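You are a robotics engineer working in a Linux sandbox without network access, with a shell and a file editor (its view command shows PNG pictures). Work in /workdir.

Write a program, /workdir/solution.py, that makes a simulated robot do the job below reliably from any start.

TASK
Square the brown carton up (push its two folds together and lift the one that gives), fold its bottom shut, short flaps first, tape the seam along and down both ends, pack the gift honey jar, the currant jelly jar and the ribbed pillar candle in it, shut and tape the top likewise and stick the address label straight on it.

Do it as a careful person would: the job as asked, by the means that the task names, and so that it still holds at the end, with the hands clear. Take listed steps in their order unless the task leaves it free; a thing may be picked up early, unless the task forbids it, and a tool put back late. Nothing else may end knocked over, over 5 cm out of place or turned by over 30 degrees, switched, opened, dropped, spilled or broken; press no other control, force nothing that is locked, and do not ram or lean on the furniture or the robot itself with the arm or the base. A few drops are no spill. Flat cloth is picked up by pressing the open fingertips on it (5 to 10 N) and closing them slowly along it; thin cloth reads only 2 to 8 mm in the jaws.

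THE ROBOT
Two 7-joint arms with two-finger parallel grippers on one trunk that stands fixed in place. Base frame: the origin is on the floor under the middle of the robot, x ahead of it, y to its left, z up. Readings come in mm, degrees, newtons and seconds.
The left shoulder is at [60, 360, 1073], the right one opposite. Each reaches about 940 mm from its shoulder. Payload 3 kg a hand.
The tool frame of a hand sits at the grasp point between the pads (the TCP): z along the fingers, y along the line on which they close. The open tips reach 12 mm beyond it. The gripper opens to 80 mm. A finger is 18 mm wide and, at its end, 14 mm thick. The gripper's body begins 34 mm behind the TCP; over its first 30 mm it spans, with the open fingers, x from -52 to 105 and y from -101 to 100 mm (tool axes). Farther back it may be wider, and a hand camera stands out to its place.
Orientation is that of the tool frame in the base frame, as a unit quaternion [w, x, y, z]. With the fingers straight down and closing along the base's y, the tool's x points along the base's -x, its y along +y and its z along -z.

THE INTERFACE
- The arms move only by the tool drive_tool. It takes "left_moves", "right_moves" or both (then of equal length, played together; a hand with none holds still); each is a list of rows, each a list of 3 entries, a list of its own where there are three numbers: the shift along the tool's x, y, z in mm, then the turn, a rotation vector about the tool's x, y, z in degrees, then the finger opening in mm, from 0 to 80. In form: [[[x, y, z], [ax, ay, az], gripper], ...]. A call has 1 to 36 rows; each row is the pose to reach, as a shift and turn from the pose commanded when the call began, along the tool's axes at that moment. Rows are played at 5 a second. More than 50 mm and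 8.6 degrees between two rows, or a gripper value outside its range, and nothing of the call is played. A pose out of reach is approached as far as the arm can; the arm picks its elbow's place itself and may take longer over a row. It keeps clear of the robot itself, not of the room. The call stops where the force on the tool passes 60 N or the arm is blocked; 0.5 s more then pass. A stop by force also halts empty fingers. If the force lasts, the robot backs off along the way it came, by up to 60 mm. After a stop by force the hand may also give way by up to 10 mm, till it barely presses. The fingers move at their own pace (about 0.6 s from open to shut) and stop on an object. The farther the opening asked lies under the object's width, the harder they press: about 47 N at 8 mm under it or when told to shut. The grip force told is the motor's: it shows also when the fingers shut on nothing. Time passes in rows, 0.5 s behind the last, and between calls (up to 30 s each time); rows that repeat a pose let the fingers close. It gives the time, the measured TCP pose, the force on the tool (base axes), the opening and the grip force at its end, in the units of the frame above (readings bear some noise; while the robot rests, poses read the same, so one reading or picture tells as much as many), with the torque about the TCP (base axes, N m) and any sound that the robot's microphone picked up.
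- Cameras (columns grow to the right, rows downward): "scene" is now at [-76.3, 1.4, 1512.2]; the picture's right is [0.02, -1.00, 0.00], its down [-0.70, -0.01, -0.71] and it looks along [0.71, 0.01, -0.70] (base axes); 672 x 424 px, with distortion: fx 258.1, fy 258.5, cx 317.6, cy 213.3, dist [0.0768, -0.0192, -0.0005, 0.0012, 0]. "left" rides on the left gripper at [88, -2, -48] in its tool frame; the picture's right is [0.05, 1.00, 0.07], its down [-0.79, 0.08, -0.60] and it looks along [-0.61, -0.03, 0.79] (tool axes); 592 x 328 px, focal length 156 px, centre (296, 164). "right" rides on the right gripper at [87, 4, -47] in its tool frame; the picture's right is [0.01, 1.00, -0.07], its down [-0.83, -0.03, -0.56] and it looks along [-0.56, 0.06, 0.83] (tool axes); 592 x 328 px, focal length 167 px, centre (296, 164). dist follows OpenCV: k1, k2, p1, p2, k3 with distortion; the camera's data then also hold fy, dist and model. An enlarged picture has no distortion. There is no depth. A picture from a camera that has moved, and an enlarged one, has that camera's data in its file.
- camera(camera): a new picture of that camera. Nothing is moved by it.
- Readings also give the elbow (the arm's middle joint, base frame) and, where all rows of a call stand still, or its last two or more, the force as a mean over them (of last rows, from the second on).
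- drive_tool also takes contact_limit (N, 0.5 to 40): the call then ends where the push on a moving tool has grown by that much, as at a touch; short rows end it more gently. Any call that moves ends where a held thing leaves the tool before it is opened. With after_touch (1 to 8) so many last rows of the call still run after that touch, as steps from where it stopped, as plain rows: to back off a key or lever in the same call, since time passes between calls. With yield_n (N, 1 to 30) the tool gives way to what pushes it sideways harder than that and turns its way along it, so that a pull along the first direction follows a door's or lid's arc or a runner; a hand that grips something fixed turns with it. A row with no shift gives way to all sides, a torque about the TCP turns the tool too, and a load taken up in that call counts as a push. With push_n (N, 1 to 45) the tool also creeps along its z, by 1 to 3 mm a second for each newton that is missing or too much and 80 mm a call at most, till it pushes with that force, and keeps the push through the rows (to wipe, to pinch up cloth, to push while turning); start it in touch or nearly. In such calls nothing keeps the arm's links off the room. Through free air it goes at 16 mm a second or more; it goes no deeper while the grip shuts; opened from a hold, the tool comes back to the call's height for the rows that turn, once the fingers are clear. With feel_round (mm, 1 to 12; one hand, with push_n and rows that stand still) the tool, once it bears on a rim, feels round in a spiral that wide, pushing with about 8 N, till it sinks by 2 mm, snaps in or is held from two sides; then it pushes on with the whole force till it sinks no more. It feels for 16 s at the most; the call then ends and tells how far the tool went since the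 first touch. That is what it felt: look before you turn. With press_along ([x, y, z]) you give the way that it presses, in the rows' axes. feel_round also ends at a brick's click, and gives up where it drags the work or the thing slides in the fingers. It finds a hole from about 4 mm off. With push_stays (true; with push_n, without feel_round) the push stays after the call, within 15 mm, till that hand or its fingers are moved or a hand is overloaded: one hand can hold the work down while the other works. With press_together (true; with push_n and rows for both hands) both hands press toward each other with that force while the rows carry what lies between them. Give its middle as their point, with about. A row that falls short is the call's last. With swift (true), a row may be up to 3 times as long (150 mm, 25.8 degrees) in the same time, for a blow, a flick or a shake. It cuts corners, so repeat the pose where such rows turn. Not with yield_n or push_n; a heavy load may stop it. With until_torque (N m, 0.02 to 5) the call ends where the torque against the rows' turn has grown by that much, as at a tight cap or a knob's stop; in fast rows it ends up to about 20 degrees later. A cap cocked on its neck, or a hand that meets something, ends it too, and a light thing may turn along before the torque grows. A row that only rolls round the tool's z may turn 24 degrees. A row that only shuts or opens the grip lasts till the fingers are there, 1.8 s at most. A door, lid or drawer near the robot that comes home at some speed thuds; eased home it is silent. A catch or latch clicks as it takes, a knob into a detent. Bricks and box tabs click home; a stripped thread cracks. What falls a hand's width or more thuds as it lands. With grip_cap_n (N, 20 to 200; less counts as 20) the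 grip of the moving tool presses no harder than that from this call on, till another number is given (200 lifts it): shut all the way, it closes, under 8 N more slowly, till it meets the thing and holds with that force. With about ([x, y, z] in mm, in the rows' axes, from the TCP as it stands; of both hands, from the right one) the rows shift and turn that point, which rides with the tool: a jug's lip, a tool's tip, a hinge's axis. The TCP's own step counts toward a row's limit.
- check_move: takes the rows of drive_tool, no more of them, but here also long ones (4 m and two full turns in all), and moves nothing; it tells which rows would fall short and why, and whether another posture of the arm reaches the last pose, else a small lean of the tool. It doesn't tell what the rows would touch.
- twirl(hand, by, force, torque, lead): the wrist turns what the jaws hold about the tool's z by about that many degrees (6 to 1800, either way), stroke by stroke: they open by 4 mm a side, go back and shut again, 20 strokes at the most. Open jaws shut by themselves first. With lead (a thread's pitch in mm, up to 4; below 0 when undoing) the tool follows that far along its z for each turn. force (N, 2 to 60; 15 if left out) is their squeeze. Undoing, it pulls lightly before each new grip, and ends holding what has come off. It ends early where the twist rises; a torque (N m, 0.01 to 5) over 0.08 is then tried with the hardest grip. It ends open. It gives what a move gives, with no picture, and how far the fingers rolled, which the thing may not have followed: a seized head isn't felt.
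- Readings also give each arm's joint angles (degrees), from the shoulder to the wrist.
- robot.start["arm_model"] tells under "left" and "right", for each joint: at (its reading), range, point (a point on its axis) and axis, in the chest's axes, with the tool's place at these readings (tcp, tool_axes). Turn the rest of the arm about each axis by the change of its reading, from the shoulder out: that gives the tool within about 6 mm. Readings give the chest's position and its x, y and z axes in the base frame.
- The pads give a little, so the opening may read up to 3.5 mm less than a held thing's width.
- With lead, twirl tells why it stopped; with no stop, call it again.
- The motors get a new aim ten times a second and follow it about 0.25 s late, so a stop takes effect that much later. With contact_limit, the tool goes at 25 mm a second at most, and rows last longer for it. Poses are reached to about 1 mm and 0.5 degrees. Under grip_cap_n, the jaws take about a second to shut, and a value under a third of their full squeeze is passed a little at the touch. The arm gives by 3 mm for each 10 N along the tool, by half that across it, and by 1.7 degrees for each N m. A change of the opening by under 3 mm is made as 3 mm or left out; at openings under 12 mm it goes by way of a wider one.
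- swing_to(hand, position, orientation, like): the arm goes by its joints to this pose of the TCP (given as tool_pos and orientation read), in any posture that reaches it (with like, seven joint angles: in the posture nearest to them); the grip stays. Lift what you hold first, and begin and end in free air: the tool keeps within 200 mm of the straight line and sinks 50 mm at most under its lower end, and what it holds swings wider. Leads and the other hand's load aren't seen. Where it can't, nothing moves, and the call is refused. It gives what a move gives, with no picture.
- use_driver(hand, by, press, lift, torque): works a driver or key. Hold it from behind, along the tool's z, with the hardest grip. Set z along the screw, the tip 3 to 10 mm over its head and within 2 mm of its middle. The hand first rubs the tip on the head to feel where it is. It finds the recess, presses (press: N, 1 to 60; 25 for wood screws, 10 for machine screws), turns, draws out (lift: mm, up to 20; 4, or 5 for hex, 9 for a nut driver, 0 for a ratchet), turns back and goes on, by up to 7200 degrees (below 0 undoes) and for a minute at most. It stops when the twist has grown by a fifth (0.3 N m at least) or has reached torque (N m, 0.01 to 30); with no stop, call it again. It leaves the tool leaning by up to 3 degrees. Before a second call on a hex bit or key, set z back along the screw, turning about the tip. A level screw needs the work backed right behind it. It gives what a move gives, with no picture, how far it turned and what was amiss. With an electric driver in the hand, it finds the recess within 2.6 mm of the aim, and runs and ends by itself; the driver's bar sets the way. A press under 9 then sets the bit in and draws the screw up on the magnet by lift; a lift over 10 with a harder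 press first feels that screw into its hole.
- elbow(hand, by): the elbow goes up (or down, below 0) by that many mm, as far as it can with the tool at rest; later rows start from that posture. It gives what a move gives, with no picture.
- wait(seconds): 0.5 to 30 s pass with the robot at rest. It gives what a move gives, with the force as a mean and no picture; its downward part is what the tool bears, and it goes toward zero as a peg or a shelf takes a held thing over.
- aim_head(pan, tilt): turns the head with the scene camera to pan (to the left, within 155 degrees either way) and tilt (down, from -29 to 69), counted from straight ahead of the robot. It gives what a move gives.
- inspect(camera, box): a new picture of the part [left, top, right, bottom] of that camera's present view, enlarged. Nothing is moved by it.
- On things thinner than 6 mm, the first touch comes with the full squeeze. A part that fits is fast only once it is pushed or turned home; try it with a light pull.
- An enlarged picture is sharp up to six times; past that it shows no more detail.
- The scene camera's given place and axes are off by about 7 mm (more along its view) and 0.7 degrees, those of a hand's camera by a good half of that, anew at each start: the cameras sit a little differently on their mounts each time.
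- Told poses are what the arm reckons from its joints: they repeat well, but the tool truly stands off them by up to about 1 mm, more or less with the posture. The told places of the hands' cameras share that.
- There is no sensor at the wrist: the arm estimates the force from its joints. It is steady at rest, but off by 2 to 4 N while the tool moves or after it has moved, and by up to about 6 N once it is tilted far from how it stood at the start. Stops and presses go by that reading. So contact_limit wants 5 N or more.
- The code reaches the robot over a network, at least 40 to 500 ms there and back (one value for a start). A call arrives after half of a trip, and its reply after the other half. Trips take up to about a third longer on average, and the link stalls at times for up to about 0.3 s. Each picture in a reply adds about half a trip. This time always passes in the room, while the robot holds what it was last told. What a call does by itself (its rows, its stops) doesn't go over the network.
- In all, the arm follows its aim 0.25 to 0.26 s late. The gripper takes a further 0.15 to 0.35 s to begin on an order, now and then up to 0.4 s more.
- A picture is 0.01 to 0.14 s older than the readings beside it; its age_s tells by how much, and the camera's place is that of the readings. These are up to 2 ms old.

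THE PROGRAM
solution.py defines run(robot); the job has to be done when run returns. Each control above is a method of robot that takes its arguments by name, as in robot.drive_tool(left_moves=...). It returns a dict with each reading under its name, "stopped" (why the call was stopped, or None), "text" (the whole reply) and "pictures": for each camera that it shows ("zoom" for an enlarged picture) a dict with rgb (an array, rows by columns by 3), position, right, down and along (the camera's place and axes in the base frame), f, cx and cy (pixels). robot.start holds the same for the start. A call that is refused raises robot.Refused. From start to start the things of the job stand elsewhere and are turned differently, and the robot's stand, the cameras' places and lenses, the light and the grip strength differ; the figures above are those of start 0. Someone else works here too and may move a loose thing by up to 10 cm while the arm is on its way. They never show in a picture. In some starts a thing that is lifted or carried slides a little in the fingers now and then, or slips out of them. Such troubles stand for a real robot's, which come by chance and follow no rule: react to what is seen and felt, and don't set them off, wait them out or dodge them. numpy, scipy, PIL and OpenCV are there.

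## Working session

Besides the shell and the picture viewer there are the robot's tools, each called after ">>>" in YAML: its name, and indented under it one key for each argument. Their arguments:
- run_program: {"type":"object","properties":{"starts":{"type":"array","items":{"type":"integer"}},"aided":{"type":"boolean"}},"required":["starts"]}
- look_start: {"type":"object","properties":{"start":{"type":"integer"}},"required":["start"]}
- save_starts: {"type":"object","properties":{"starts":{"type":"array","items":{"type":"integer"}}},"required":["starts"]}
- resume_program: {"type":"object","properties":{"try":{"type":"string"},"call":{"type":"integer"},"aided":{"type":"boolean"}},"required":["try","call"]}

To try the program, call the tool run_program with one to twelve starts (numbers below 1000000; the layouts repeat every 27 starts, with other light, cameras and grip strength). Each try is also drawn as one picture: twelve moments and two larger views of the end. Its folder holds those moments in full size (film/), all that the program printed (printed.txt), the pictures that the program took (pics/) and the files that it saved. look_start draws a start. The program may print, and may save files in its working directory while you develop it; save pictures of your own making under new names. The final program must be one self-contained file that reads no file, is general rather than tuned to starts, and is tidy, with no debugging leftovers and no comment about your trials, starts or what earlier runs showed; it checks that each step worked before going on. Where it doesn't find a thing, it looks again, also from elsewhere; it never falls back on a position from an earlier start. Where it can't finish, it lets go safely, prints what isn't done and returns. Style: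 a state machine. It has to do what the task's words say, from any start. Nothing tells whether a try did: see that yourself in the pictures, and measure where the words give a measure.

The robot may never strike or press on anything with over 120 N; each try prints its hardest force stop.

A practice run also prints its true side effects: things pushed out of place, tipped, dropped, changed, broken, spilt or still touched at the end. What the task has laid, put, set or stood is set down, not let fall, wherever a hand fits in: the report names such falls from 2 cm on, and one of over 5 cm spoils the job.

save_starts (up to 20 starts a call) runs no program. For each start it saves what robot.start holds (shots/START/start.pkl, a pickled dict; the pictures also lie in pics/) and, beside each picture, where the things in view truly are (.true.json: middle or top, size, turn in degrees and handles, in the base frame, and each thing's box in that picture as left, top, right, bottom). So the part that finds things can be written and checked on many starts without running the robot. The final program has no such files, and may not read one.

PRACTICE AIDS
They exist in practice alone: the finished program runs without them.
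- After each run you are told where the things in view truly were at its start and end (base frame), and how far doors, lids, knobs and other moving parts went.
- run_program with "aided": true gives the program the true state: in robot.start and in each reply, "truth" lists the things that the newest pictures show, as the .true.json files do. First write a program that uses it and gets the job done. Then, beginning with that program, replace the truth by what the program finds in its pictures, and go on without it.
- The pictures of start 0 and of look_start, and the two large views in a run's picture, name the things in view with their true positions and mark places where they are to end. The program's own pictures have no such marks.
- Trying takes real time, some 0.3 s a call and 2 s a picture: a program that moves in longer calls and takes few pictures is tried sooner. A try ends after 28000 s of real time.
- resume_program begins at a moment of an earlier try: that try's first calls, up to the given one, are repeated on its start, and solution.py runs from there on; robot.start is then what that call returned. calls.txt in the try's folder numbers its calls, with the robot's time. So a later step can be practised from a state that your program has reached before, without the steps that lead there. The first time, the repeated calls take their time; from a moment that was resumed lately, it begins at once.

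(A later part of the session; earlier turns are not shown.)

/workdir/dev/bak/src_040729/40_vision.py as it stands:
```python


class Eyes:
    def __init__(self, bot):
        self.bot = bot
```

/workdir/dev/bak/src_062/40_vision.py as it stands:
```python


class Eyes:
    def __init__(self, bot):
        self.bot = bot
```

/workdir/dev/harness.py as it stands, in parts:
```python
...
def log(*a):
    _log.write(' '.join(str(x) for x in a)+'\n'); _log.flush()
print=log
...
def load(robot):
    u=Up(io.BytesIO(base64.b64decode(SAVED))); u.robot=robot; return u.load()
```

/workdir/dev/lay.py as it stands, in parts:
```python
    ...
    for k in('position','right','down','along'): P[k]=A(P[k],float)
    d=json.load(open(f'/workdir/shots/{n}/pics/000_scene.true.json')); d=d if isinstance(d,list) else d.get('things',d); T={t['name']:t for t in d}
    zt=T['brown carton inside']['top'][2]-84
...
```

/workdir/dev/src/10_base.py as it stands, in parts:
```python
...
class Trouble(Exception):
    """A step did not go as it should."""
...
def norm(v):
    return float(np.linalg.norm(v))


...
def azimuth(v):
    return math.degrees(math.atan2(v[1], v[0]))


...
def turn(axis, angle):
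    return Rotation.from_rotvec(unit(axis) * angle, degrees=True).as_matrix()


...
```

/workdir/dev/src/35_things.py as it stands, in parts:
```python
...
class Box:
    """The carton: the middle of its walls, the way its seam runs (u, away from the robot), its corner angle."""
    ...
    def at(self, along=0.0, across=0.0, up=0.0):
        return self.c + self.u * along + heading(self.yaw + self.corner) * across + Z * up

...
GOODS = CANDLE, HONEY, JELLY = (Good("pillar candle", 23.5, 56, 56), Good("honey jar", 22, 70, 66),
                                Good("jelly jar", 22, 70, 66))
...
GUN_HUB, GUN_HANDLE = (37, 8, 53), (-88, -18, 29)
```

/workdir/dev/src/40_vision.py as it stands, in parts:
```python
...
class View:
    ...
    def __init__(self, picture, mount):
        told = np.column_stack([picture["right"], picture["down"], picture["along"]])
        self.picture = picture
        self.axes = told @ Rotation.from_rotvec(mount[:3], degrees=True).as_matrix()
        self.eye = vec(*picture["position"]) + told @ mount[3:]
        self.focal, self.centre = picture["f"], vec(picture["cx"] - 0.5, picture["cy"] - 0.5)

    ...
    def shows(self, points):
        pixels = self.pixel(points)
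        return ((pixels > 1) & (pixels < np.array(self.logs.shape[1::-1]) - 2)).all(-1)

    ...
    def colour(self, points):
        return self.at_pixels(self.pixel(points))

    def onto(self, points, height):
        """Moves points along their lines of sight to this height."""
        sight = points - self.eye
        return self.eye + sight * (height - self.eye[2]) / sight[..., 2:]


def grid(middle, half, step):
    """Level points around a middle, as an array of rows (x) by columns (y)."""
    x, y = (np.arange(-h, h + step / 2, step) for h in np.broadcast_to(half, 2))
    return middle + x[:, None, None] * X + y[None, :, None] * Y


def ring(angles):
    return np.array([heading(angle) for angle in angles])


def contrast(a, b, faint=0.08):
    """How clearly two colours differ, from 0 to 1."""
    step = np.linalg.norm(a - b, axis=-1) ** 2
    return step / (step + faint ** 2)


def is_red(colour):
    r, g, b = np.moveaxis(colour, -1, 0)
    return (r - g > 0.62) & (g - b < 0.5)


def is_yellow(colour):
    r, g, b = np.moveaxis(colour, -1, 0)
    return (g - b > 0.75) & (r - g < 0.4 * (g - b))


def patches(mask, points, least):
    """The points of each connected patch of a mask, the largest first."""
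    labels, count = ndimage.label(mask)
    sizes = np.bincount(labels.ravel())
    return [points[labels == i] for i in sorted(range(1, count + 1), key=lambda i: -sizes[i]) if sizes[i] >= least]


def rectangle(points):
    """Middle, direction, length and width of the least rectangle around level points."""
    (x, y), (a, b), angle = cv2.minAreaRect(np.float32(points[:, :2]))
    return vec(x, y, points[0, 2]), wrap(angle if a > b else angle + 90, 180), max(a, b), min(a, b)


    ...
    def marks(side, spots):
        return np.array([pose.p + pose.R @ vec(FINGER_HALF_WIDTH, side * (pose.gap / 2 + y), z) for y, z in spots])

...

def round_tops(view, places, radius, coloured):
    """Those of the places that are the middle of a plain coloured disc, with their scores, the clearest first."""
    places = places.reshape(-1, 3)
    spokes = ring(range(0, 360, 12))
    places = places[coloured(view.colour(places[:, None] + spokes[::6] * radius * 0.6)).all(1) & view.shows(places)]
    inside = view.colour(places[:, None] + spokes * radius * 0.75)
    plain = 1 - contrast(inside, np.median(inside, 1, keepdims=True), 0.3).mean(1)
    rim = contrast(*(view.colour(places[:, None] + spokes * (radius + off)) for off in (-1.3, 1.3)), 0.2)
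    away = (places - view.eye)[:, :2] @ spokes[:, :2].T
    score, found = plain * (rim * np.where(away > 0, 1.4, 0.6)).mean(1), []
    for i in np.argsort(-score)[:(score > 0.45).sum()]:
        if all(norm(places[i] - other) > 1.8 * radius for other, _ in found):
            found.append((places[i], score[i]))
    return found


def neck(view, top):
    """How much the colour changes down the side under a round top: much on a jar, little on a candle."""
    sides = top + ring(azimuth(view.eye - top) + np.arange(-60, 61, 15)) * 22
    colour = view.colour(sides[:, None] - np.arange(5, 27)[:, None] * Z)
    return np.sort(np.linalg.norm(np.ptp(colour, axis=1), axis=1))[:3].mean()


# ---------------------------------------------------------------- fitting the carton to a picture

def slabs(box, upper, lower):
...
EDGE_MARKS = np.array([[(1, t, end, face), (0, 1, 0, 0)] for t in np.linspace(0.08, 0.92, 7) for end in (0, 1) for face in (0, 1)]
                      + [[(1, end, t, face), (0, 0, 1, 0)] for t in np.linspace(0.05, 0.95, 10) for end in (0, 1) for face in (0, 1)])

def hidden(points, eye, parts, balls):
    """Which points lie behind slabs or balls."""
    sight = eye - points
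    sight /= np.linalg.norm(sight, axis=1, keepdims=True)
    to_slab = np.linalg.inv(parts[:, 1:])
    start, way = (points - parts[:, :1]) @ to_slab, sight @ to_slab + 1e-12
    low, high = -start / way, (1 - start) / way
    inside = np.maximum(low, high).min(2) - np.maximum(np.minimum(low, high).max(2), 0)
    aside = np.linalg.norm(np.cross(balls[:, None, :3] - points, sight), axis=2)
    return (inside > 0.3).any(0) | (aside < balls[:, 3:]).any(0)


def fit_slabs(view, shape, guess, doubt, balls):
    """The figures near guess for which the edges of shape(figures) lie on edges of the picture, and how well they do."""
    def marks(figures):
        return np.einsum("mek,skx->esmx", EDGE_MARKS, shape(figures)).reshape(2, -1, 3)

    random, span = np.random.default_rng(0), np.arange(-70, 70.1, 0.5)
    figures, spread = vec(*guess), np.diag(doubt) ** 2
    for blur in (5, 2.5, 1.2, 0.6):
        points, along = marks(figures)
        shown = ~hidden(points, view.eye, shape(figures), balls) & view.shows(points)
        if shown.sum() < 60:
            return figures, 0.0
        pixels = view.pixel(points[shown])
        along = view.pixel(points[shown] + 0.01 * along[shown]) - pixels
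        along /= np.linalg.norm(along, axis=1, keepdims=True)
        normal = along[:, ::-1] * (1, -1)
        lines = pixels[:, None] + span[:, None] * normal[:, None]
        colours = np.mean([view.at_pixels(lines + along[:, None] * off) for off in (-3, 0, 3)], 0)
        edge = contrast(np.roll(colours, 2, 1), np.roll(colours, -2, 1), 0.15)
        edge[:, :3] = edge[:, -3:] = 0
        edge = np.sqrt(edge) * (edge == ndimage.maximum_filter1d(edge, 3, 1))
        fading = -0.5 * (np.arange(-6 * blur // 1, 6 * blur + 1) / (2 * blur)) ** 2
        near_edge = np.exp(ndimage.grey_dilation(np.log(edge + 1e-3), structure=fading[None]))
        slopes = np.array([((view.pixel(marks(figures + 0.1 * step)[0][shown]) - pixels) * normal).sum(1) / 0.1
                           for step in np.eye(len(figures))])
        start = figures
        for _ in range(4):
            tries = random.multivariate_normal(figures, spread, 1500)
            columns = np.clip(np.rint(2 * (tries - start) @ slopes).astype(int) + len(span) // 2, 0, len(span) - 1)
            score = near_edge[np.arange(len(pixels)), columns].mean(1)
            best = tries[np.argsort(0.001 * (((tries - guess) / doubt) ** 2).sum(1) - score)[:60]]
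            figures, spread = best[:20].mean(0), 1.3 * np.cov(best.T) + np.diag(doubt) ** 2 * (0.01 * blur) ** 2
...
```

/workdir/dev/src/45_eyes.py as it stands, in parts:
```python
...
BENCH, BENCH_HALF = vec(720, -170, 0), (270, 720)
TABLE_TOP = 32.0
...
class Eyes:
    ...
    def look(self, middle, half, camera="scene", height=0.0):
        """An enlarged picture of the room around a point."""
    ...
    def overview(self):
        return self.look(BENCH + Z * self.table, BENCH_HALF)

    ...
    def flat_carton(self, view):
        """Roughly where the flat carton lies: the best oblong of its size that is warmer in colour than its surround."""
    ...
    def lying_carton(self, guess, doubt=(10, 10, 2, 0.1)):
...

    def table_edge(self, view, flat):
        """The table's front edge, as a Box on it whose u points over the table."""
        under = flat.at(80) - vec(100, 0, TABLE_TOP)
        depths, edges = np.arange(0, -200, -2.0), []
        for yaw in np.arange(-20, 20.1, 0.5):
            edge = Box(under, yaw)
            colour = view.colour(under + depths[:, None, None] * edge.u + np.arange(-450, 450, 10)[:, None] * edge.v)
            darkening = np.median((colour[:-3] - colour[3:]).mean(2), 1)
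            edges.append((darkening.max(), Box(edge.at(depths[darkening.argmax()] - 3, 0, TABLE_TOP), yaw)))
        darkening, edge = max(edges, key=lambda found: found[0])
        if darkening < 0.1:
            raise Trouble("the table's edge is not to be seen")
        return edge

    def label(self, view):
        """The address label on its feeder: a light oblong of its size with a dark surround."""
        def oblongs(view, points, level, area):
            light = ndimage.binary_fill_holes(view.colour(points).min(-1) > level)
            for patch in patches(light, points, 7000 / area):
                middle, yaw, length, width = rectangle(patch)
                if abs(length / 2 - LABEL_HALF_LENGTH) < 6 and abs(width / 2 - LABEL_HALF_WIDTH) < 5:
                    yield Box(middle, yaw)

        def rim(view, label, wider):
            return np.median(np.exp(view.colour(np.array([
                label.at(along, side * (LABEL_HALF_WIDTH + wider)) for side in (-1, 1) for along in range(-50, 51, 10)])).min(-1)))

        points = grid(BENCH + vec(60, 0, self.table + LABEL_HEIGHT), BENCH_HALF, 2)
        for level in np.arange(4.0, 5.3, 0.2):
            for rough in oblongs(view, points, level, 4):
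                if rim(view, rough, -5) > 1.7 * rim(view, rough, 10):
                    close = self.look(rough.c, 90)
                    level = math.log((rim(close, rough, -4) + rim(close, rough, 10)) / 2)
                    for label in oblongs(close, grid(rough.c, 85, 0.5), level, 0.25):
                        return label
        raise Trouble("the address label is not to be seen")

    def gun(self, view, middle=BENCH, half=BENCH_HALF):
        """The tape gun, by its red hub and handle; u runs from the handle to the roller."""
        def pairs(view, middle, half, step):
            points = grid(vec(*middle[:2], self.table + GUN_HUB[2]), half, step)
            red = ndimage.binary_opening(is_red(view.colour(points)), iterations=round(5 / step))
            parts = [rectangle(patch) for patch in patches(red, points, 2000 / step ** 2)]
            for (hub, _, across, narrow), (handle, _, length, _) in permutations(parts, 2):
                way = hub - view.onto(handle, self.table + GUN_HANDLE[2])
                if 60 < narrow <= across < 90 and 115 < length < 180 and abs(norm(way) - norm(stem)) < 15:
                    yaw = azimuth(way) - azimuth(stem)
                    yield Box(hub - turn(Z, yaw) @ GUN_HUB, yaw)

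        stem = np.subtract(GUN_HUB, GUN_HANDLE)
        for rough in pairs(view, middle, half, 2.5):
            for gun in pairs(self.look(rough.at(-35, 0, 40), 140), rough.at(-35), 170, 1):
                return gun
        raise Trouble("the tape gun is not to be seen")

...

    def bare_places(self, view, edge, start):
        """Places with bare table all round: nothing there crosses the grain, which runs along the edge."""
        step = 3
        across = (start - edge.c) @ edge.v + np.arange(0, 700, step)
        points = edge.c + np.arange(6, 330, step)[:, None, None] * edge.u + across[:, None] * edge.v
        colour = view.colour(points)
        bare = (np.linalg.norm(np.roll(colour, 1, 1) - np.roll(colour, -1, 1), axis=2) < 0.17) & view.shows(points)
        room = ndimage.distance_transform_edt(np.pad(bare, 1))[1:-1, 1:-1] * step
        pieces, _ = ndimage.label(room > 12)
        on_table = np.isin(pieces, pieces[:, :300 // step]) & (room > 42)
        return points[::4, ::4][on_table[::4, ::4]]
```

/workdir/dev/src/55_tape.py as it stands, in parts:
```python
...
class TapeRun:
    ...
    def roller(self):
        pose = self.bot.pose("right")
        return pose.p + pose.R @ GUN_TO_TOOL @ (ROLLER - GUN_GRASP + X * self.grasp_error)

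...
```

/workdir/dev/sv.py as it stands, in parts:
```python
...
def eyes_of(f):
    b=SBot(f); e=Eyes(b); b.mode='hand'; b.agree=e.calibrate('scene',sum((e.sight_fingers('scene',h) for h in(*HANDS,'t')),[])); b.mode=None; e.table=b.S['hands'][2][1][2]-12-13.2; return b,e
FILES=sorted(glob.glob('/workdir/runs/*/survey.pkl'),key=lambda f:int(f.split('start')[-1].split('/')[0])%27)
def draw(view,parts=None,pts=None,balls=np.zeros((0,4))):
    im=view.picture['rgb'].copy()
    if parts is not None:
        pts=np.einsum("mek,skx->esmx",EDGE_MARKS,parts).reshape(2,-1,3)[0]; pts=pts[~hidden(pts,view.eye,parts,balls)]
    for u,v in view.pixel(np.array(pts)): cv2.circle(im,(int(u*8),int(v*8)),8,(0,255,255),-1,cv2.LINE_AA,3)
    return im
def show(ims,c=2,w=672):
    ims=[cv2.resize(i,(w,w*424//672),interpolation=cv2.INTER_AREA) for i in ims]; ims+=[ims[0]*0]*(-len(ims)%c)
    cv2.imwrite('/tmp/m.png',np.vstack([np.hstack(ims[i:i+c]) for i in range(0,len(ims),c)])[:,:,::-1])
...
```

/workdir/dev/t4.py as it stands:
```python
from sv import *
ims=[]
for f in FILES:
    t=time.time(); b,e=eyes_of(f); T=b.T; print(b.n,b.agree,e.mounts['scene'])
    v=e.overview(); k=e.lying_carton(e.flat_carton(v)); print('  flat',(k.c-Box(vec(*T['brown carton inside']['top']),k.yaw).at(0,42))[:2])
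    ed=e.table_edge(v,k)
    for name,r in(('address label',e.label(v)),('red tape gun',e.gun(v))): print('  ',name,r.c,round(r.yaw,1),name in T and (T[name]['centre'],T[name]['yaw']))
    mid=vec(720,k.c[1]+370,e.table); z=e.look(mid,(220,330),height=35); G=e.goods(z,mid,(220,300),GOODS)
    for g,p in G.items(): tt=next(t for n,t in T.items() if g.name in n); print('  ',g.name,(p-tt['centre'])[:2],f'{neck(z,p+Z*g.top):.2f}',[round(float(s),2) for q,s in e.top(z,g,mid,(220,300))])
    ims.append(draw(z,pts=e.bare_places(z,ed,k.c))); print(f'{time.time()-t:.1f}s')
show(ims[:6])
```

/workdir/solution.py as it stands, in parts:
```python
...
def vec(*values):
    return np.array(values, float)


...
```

```bash
cd /workdir/dev; cat > t5.py <<'EOF'
from sv import *
ims=[]
for f in FILES:
    b,e=eyes_of(f); T=b.T
    v=e.overview(); ims.append(v.picture['rgb'])
    z=e.look(vec(*T['address label']['centre']),90); ims.append(z.picture['rgb'])
show(ims[:4])
EOF
python t5.py
```

```text
(no output)
```

View /tmp/m.png

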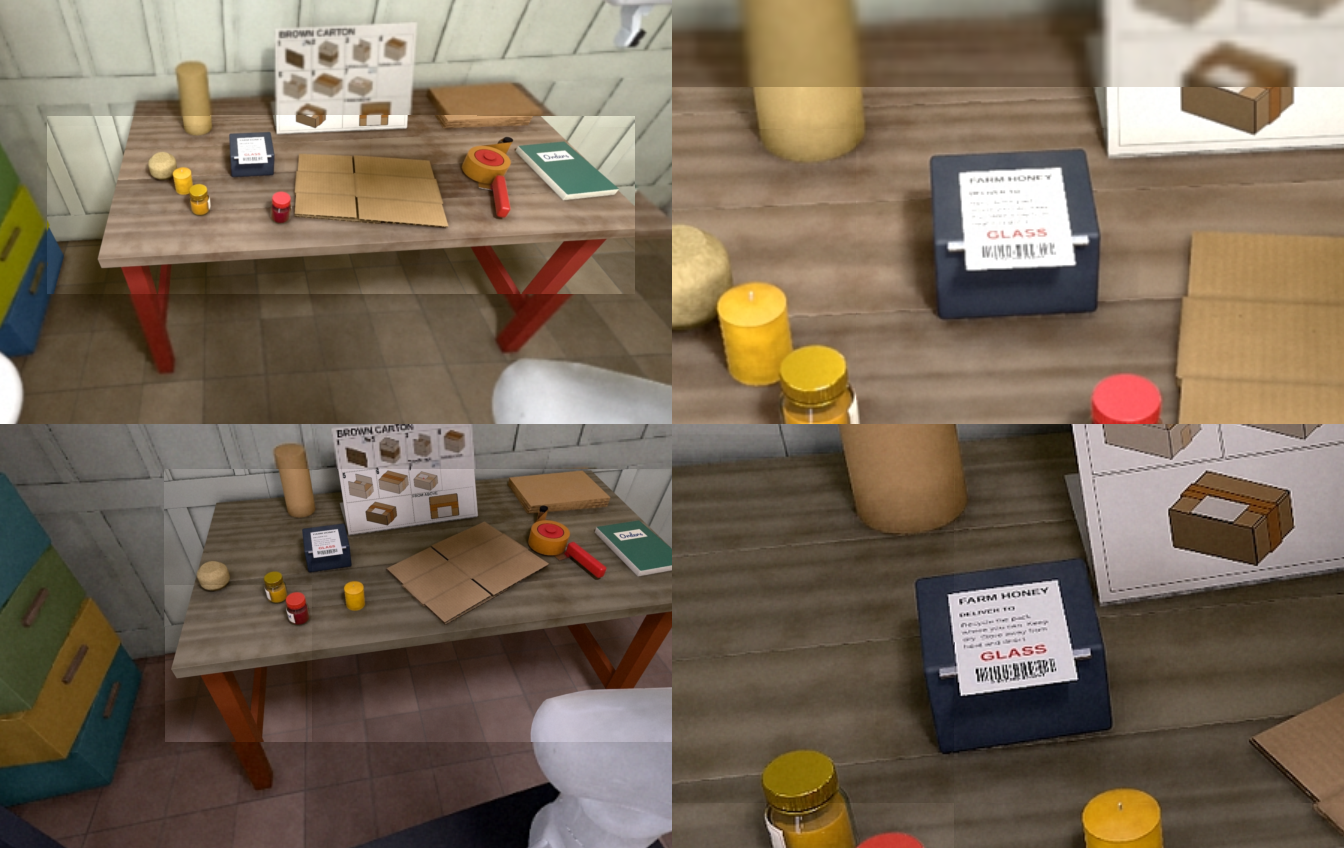

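```bash
cd /workdir/dev; python - <<'EOF'
import re
p='src/45_eyes.py'; s=open(p).read()
s=s.replace('''        def oblongs(view, points, level, area):
            light = ndimage.binary_fill_holes(view.colour(points).min(-1) > level)
            for patch in patches(light, points, 7000 / area):''','''        def oblongs(view, points, level, step):
            light = broad(ndimage.binary_fill_holes(view.colour(points).min(-1) > level), 9 / step)
            for patch in patches(light, points, 7000 / step ** 2):''')
s=s.replace("oblongs(view, points, level, 4)","oblongs(view, points, level, 2)").replace("level, 0.25):","level, 0.5):")
s=s.replace("red = ndimage.binary_opening(is_red(view.colour(points)), iterations=round(5 / step))","red = broad(is_red(view.colour(points)), 5 / step)")
open(p,'w').write(s)
p='src/40_vision.py'; s=open(p).read()
s=s.replace('''def patches(mask''','''def broad(mask, radius):
    """The parts of a mask that a disc of this radius fits into."""
    disc = cv2.getStructuringElement(cv2.MORPH_ELLIPSE, (2 * round(radius) + 1,) * 2)
    return cv2.morphologyEx(np.uint8(mask), cv2.MORPH_OPEN, disc)


def patches(mask''')
open(p,'w').write(s)
EOF
python t4.py 2>&1 | tail -40
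```

```text
0 6 [-0.3 -0.1  0.1  0.8  2.5 13. ]
  flat [-1.9 -0.2]
   address label [832.2  15.3 818.5] 4.7 ([835.0, 16.0, 818.0], -85.0)
   red tape gun [ 797.7 -633.   743. ] -17.5 False
   pillar candle [-2.6 -1.4] 0.22 [0.61, 0.61, 0.45]
   honey jar [-2.5 -1.3] 0.74 [0.72, 0.56]
   jelly jar [-2.   0.2] 0.97 [0.77]
1.9s
6 6 [-0.  -0.1 -0.5  1.8  1.8 -6.8]
  flat [-1.4 -0.3]
   address label [ 869.  -102.8  822.1] -3.6 ([871.0, -102.0, 822.0], -94.0)
   red tape gun [ 735.5 -745.9  746.6] 6.0 False
   pillar candle [ 95.7 186.7] 1.25 [0.78, 0.58, 0.56]
   honey jar [-140.  -176.8] 1.53 [0.85, 0.56, 0.55, 0.47]
   jelly jar [-1.5 -1.3] 1.07 [0.83]
1.7s
7 6 [-1.  -0.6  0.2 -0.8 -1.6 12.4]
  flat [-0.9 -0.5]
   address label [858.   44.4 823.6] -12.7 ([861.0, 44.0, 823.0], -103.0)
   red tape gun [ 718.8 -587.4  748.1] 47.5 False
   pillar candle [-1.6 -0.1] 0.13 [0.88, 0.63]
   honey jar [-1.5 -0.3] 0.78 [0.91, 0.58]
   jelly jar [-2.   0.7] 1.04 [0.8]
1.8s
13 6 [ 0.9 -0.1 -0.  -0.1  4.1 -5.5]
  flat [-2.1  0.1]
   address label [780.3 -66.3 813.5] 9.9 ([782.0, -66.0, 813.0], -80.0)
   red tape gun [ 732.8 -681.   738. ] 24.4 False
   pillar candle [-46.2   5.8] 0.26 [0.78, 0.64, 0.62]
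   honey jar [-2.5 -0.3] 0.85 [0.87, 0.64, 0.58]
   jelly jar [-1.5  0.7] 1.05 [0.85]
1.8s
```

```bash
cd /workdir/dev; python - <<'EOF'
p='src/40_vision.py'; s=open(p).read()
a=s.index('def round_tops'); b=s.index('# ---------------------------------------------------------------- fitting')
s=s[:a]+'''def round_tops(view, places, radius, coloured):
    """Those of the places that are the top of a plain coloured cylinder, with their scores, the clearest first."""
    places = places.reshape(-1, 3)
    spokes = ring(range(0, 360, 12))
    places = places[coloured(view.colour(places[:, None] + spokes[::6] * radius * 0.6)).all(1) & view.shows(places)]
    places = places[coloured(view.colour(places[:, None] + spokes * (radius - 2.5) - 7 * Z)).mean(1) > 0.85]
    inside = view.colour(places[:, None] + spokes * radius * 0.75)
    plain = 1 - contrast(inside, np.median(inside, 1, keepdims=True), 0.3).mean(1)
    rim = contrast(*(view.colour(places[:, None] + spokes * (radius + off)) for off in (-1.3, 1.3)), 0.2)
    away = (places - view.eye)[:, :2] @ spokes[:, :2].T
    score, found = plain * (rim * np.where(away > 0, 1.6, 0.4)).mean(1), []
    for i in np.argsort(-score)[:(score > 0.5).sum()]:
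        if all(norm(places[i] - other) > 1.8 * radius for other, _ in found):
            found.append((places[i], score[i]))
    return found


def has_neck(view, top):
    """Whether the colour changes down the side under a round top, as on a jar but not on a candle."""
    sides = top + ring(azimuth(view.eye - top) + np.arange(-60, 61, 15)) * 22
    colour = view.colour(sides[:, None] - np.arange(5, 27)[:, None] * Z)
    return np.sort(np.linalg.norm(np.ptp(colour, axis=1), axis=1))[:3].mean() > 0.48


'''+s[b:]
open(p,'w').write(s)
EOF
cat > t5.py <<'EOF'
from sv import *
ims=[]
for f in FILES:
    b,e=eyes_of(f); T=b.T; v=e.overview(); k=e.lying_carton(e.flat_carton(v)); ed=e.table_edge(v,k)
    mid=vec(720,k.c[1]+370,e.table); z=e.look(mid,(220,330),height=35)
    for g in GOODS:
        tt=next(t for n,t in T.items() if g.name in n)
        print(b.n,g.name,[(f'{norm((p-tt["centre"])[:2]):.0f}',f'{s:.2f}',int(has_neck(z,p))) for p,s in round_tops(z,grid(mid+Z*g.top,(220,300),1.5),g.radius,is_red if g is JELLY else is_yellow)])
    ims.append(draw(z,pts=np.vstack([e.bare_places(z,ed,k.c),[ed.at(0,y) for y in range(-400,900,10)]])))
print([(n,t.get('size')) for n,t in T.items() if 'now' not in t])
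show(ims)
EOF
python t5.py
```

```text
0 pillar candle [('3', '0.60', 0), ('85', '0.58', 1)]
0 honey jar [('3', '0.70', 1), ('78', '0.55', 0)]
0 jelly jar [('2', '0.75', 1)]
6 pillar candle [('210', '0.76', 1), ('0', '0.58', 0), ('48', '0.56', 1)]
6 honey jar [('3', '0.84', 1), ('226', '0.57', 1), ('208', '0.54', 0)]
6 jelly jar [('2', '0.61', 1)]
7 pillar candle [('157', '0.86', 1), ('1', '0.63', 0)]
7 honey jar [('1', '0.90', 1), ('152', '0.58', 0)]
7 jelly jar [('3', '0.78', 1)]
13 pillar candle [('244', '0.74', 1), ('1', '0.63', 0), ('44', '0.50', 1)]
13 honey jar [('3', '0.87', 1), ('265', '0.61', 0), ('241', '0.58', 0)]
13 jelly jar []
[('gift honey jar', [52.0, 52.0, 70.0]), ('brown carton inside', [208.0, 148.0]), ('currant jelly jar', [52.0, 52.0, 70.0]), ('ribbed pillar candle', [48.0, 48.0, 60.0]), ('address label', [76.0, 114.0, 0.0]), ('brown carton', [220.0, 96.0, 4.0])]
```

View /tmp/m.png

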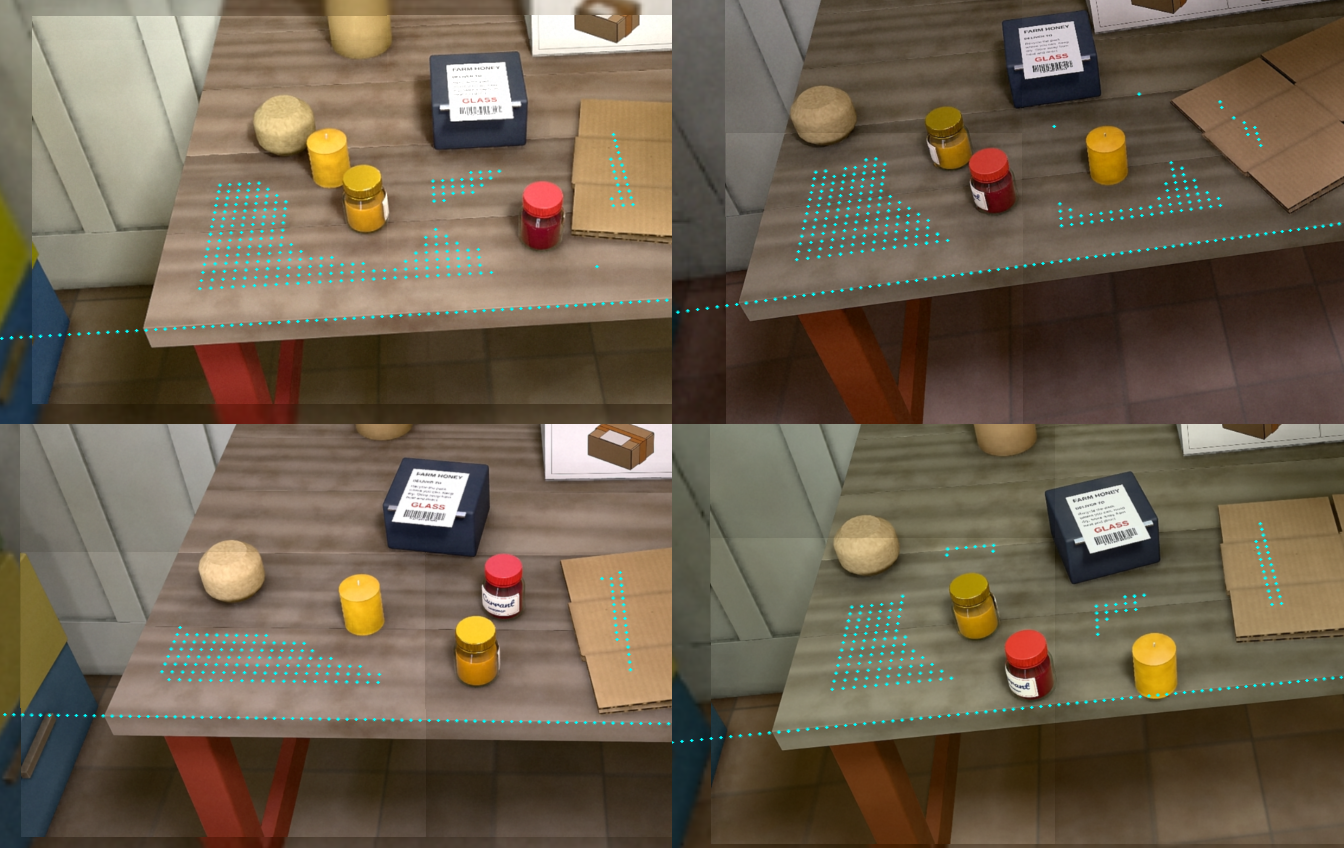

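```bash
cd /workdir/dev; cat > t5.py <<'EOF'
from sv import *
import json
R={}
for n in range(20):
    fs=glob.glob(f'/workdir/shots/{n}/pics/*.true.json')
    for f in fs:
        T=json.load(open(f)); T=T.get('things',T) if isinstance(T,dict) else T; im=cv2.imread(f.replace('.true.json','.png'))[:,:,::-1]; C=json.load(open(f.replace('.true.json','.json')))
        for t in T:
            for g in GOODS:
                if g.name in t['name']:
                    p=vec(*t['centre'])+Z*(t['size'][2]/2-1); q=np.array([C['right'],C['down'],C['along']])@(p-C['position']); x=q[:2]/q[2]; r2=x@x; d=C.get('dist',[0,0]); u,v=x*(1+d[0]*r2+d[1]*r2*r2)*C['f']+[C['cx'],C['cy']]
                    if 2<u<im.shape[1]-2 and 2<v<im.shape[0]-2:
                        c=np.log(im[int(v)-1:int(v)+2,int(u)-1:int(u)+2].reshape(-1,3).mean(0)+10); R.setdefault((g.name,'scene' in f),[]).append((c[0]-c[1],c[1]-c[2]))
np.set_printoptions(precision=2)
for k,v in R.items(): v=np.array(v); print(k,len(v),'r-g',np.percentile(v[:,0],[0,10,50,90,100]),'g-b',np.percentile(v[:,1],[0,10,50,90,100]))
b,e=eyes_of(FILES[3]); t=b.T['currant jelly jar']; p=vec(*t['centre'])+Z*35; z=e.look(p,80); c=z.colour(np.array([p]+[p-X*20-Z*k for k in(2,4,7,10)])); print(c[:,0]-c[:,1],c[:,1]-c[:,2])
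EOF
python t5.py
```

```text
('honey jar', True) 20 r-g [0.08 0.11 0.2  0.28 0.35] g-b [0.15 0.76 1.4  1.88 2.28]
('jelly jar', True) 20 r-g [0.35 0.45 1.14 1.48 1.73] g-b [-0.1  -0.06  0.21  0.57  0.71]
('pillar candle', True) 20 r-g [0.1  0.17 0.27 0.32 0.34] g-b [0.32 0.51 1.32 1.93 2.23]
('honey jar', False) 40 r-g [0.13 0.14 0.21 0.34 0.4 ] g-b [0.64 1.08 1.78 2.43 2.64]
('jelly jar', False) 40 r-g [0.28 0.91 1.23 1.52 1.68] g-b [-0.19 -0.08  0.13  0.47  0.68]
('pillar candle', False) 40 r-g [0.13 0.22 0.26 0.36 0.43] g-b [0.59 0.7  1.03 1.44 1.82]
[1.14 0.95 1.36 1.51 1.52] [0.24 0.17 0.47 0.74 0.68]
```

```bash
cd /workdir/dev; python - <<'EOF'
p='src/40_vision.py'; s=open(p).read()
s=s.replace("return (r - g > 0.62) & (g - b < 0.5)","return (r - g > 0.62) & (r - g > 1.3 * (g - b))").replace("return (g - b > 0.75) & (r - g < 0.4 * (g - b))","return (g - b > 0.55) & (r - g < 0.55 * (g - b))")
s=s.replace('''top of a plain coloured cylinder, with their scores, the clearest first."""''','''top of a plain coloured cylinder, the clearest first."""''')
s=s.replace('''        if all(norm(places[i] - other) > 1.8 * radius for other, _ in found):
            found.append((places[i], score[i]))''','''        if all(norm(places[i] - other) > 1.8 * radius for other in found):
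            found.append(places[i])''')
s=s.replace('''def hidden(points''','''def edge_marks(parts):
    """Points on the edges of slabs, and the directions of those edges."""
    return np.einsum("mek,skx->esmx", EDGE_MARKS, parts).reshape(2, -1, 3)


def hidden(points''')
s=s.replace('''    def marks(figures):
        return np.einsum("mek,skx->esmx", EDGE_MARKS, shape(figures)).reshape(2, -1, 3)

''','').replace("points, along = marks(figures)","points, along = edge_marks(shape(figures))").replace("marks(figures + 0.1 * step)[0]","edge_marks(shape(figures + 0.1 * step))[0]")
open(p,'w').write(s)

p='src/45_eyes.py'; s=open(p).read()
a=s.index('    def table_edge'); b=s.index('    def label(')
s=s[:a]+'''    def table_edge(self, view, flat):
        """The table's front edge, as a Box on it whose u points over the table."""
        def change(edge, height):
            colour = view.colour(edge.at(up=height) + depths[:, None, None] * edge.u + np.arange(-450, 450, 10)[:, None] * edge.v)
            return contrast(np.median(colour[:-3] - colour[3:], 1), 0, 0.15)

        depths, edges = np.arange(0, -230, -2.0), []
        for yaw in np.arange(-20, 20.1, 0.5):
            edge = Box(flat.at(80) - X * 70, yaw)
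            score = change(edge, 0) + change(edge, -TABLE_TOP)
            edges.append((score.max(), Box(edge.at(depths[score.argmax()] - 3), yaw)))
        score, edge = max(edges, key=lambda found: found[0])
        if score < 0.4:
            raise Trouble("the table's edge is not to be seen")
        return edge

'''+s[b:]
a=s.index('    def gun('); b=s.index('    def bare_places')
s=s[:a]+'''    def gun(self, view, middle, half, step):
        """The tape gun, by its red hub and handle; u runs from the handle to the roller."""
        points = grid(vec(*middle[:2], self.table + GUN_HUB[2]), half, step)
        red = broad(is_red(view.colour(points)) & view.shows(points), 5 / step)
        parts = [rectangle(patch) for patch in patches(red, points, 2000 / step ** 2)]
        stem = np.subtract(GUN_HUB, GUN_HANDLE)
        for (hub, _, across, narrow), (handle, _, length, _) in permutations(parts, 2):
            way = hub - view.onto(handle, self.table + GUN_HANDLE[2])
            if 60 < narrow <= across < 90 and 100 < length < 180 and abs(norm(way) - norm(stem)) < 15:
                yaw = azimuth(way) - azimuth(stem)
                return Box(hub - turn(Z, yaw) @ GUN_HUB, yaw)
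        raise Trouble("the tape gun is not to be seen")

    def good(self, view, good, middle, half):
        """Where a good stands, within half of a middle that lies on the same level."""
        def tops(around, half, step):
            return round_tops(view, grid(around, half, step), good.radius, is_red if good is JELLY else is_yellow)

        for top in tops(middle + Z * good.top, half, 1.5):
            if np.max(half) < 25 or has_neck(view, top) != (good is CANDLE):
                return tops(top, 2, 0.5)[0] - Z * good.top
        raise Trouble(f"the {good.name} is not to be seen")

'''+s[b:]
open(p,'w').write(s)
EOF
cat > t4.py <<'EOF'
from sv import *
ims=[]
for f in FILES:
    t=time.time(); b,e=eyes_of(f); T=b.T; tb=e.table; e.table=750; r=e.flat_carton(e.overview()); e.table=tb
    v=e.overview(); k=e.lying_carton(e.flat_carton(v)); print(b.n,'flat',(k.c-Box(vec(*T['brown carton inside']['top']),k.yaw).at(0,42))[:2],r.c-k.c)
    ed=e.table_edge(v,k); g=e.gun(v,BENCH,BENCH_HALF,2.5); z=e.look(g.at(-35,0,40),140); g=e.gun(z,g.at(-35),170,1); print('  ',ed,g)
    if b.n in(0,13): ims.append(draw(z,pts=[g.at(x,y,39) for x in range(-150,-20,10) for y in(-7,-29)]+[g.at(139,-54,h) for h in(0,28,53)]+[g.at(*GUN_HUB)]))
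    mid=vec(720,k.c[1]+370,e.table); z=e.look(mid,(220,330),height=35)
    print('  ',[(e.good(z,g,mid,(220,300))-next(t for n,t in T.items() if g.name in n)['centre'])[:2] for g in GOODS],f'{time.time()-t:.1f}s')
b,e=eyes_of(FILES[1]); ims.append(e.look(vec(1010,-400,e.table+70),(10,190),height=60).picture['rgb'])
import json
best=max((json.load(open(f))['f'],f) for f in glob.glob('/workdir/runs/00[2-5]*/pics/*.json') if 'true' not in f); print(best, len(glob.glob('/workdir/runs/002*/pics/*.png')))
show(ims,3,520)
EOF
python t4.py; ls /workdir/runs/002*/pics/*.png
```

```text
0 flat [-1.9 -0.2] [-7.5  1.4  7. ]
   Box(c=array([ 570.3, -305.9,  743. ]), yaw=np.float64(5.0), corner=90.0) Box(c=array([ 797.2, -632.8,  743. ]), yaw=-17.427377261611014, corner=90.0)
   [array([-2.5, -1.3]), array([-2.5, -1.3]), array([-2. ,  0.2])] 2.6s
6 flat [-1.4 -0.3] [2.  1.8 3.4]
   Box(c=array([ 519.3, -448.8,  746.6]), yaw=np.float64(-7.0), corner=90.0) Box(c=array([ 735.5, -745.9,  746.6]), yaw=6.019368396003497, corner=90.0)
   [array([ 0. , -0.3]), array([-2.5, -0.8]), array([-1.5, -0.8])] 2.6s
7 flat [-0.9 -0.5] [0.8 3.7 1.9]
   Box(c=array([ 527.5, -306.4,  748.1]), yaw=np.float64(-4.5), corner=90.0) Box(c=array([ 713.9, -584.1,  748.1]), yaw=38.870468383687815, corner=90.0)
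   [array([-1. ,  0.2]), array([-1.5, -0.3]), array([-2. ,  0.7])] 2.6s
13 flat [-2.1  0.1] [-12.2   9.9  12. ]
   Box(c=array([ 527.6, -387.6,  738. ]), yaw=np.float64(-4.0), corner=90.0) Box(c=array([ 733.5, -680.7,  738. ]), yaw=24.301256171404972, corner=90.0)
   [array([-0.5, -0.3]), array([-2.5, -0.3]), array([-2. ,  0.7])] 2.5s
/workdir/runs/002_start1/pics/000_scene.pngTraceback (most recent call last):
  File "/workdir/dev/t4.py", line 12, in <module>
    best=max((json.load(open(f))['f'],f) for f in glob.glob('/workdir/runs/00[2-5]*/pics/*.json') if 'true' not in f); print(best, len(glob.glob('/workdir/runs/002*/pics/*.png')))
ValueError: max() iterable argument is empty
```

View /tmp/m.png

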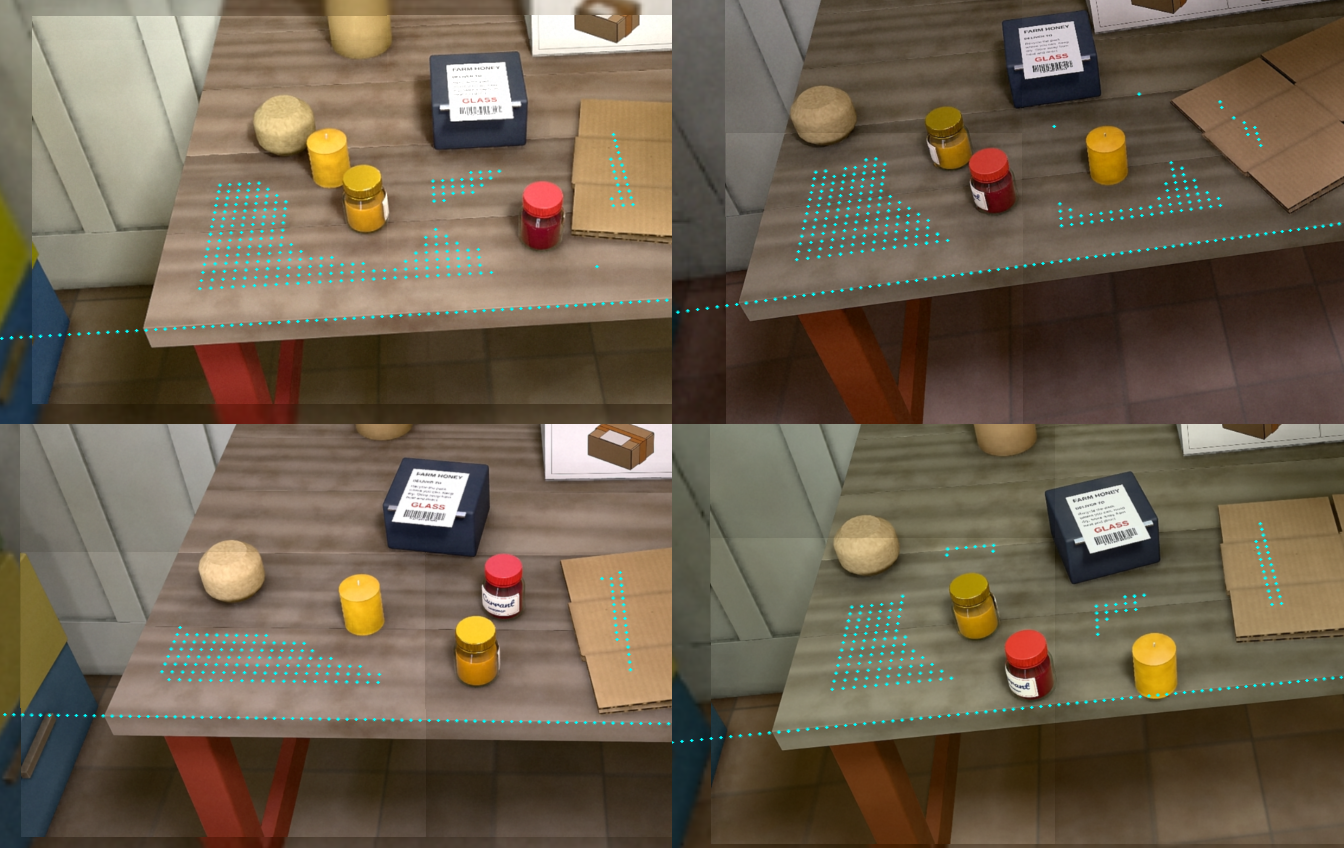

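```bash
cd /workdir/dev; cat > t4.py <<'EOF'
from sv import *
ims=[]
for f in FILES[2:]:
    b,e=eyes_of(f); v=e.overview(); k=e.lying_carton(e.flat_carton(v))
    ed=e.table_edge(v,k); g=e.gun(v,BENCH,BENCH_HALF,2.5); z=e.look(g.at(-35,0,40),140); g=e.gun(z,g.at(-35),170,1)
    ims.append(draw(z,pts=[g.at(x,y,39) for x in range(-150,-20,10) for y in(-7,-29)]+[g.at(139,-54,h) for h in(0,28,53)]+[g.at(*GUN_HUB)]+[ed.at(0,y) for y in range(-600,900,10)]))
b,e=eyes_of(FILES[1]); ims.append(e.look(vec(1010,-400,e.table+70),(10,170),height=50).picture['rgb'])
show(ims,3,520)
EOF
rm /tmp/m.png; python t4.py
```

```text
(no output)
```

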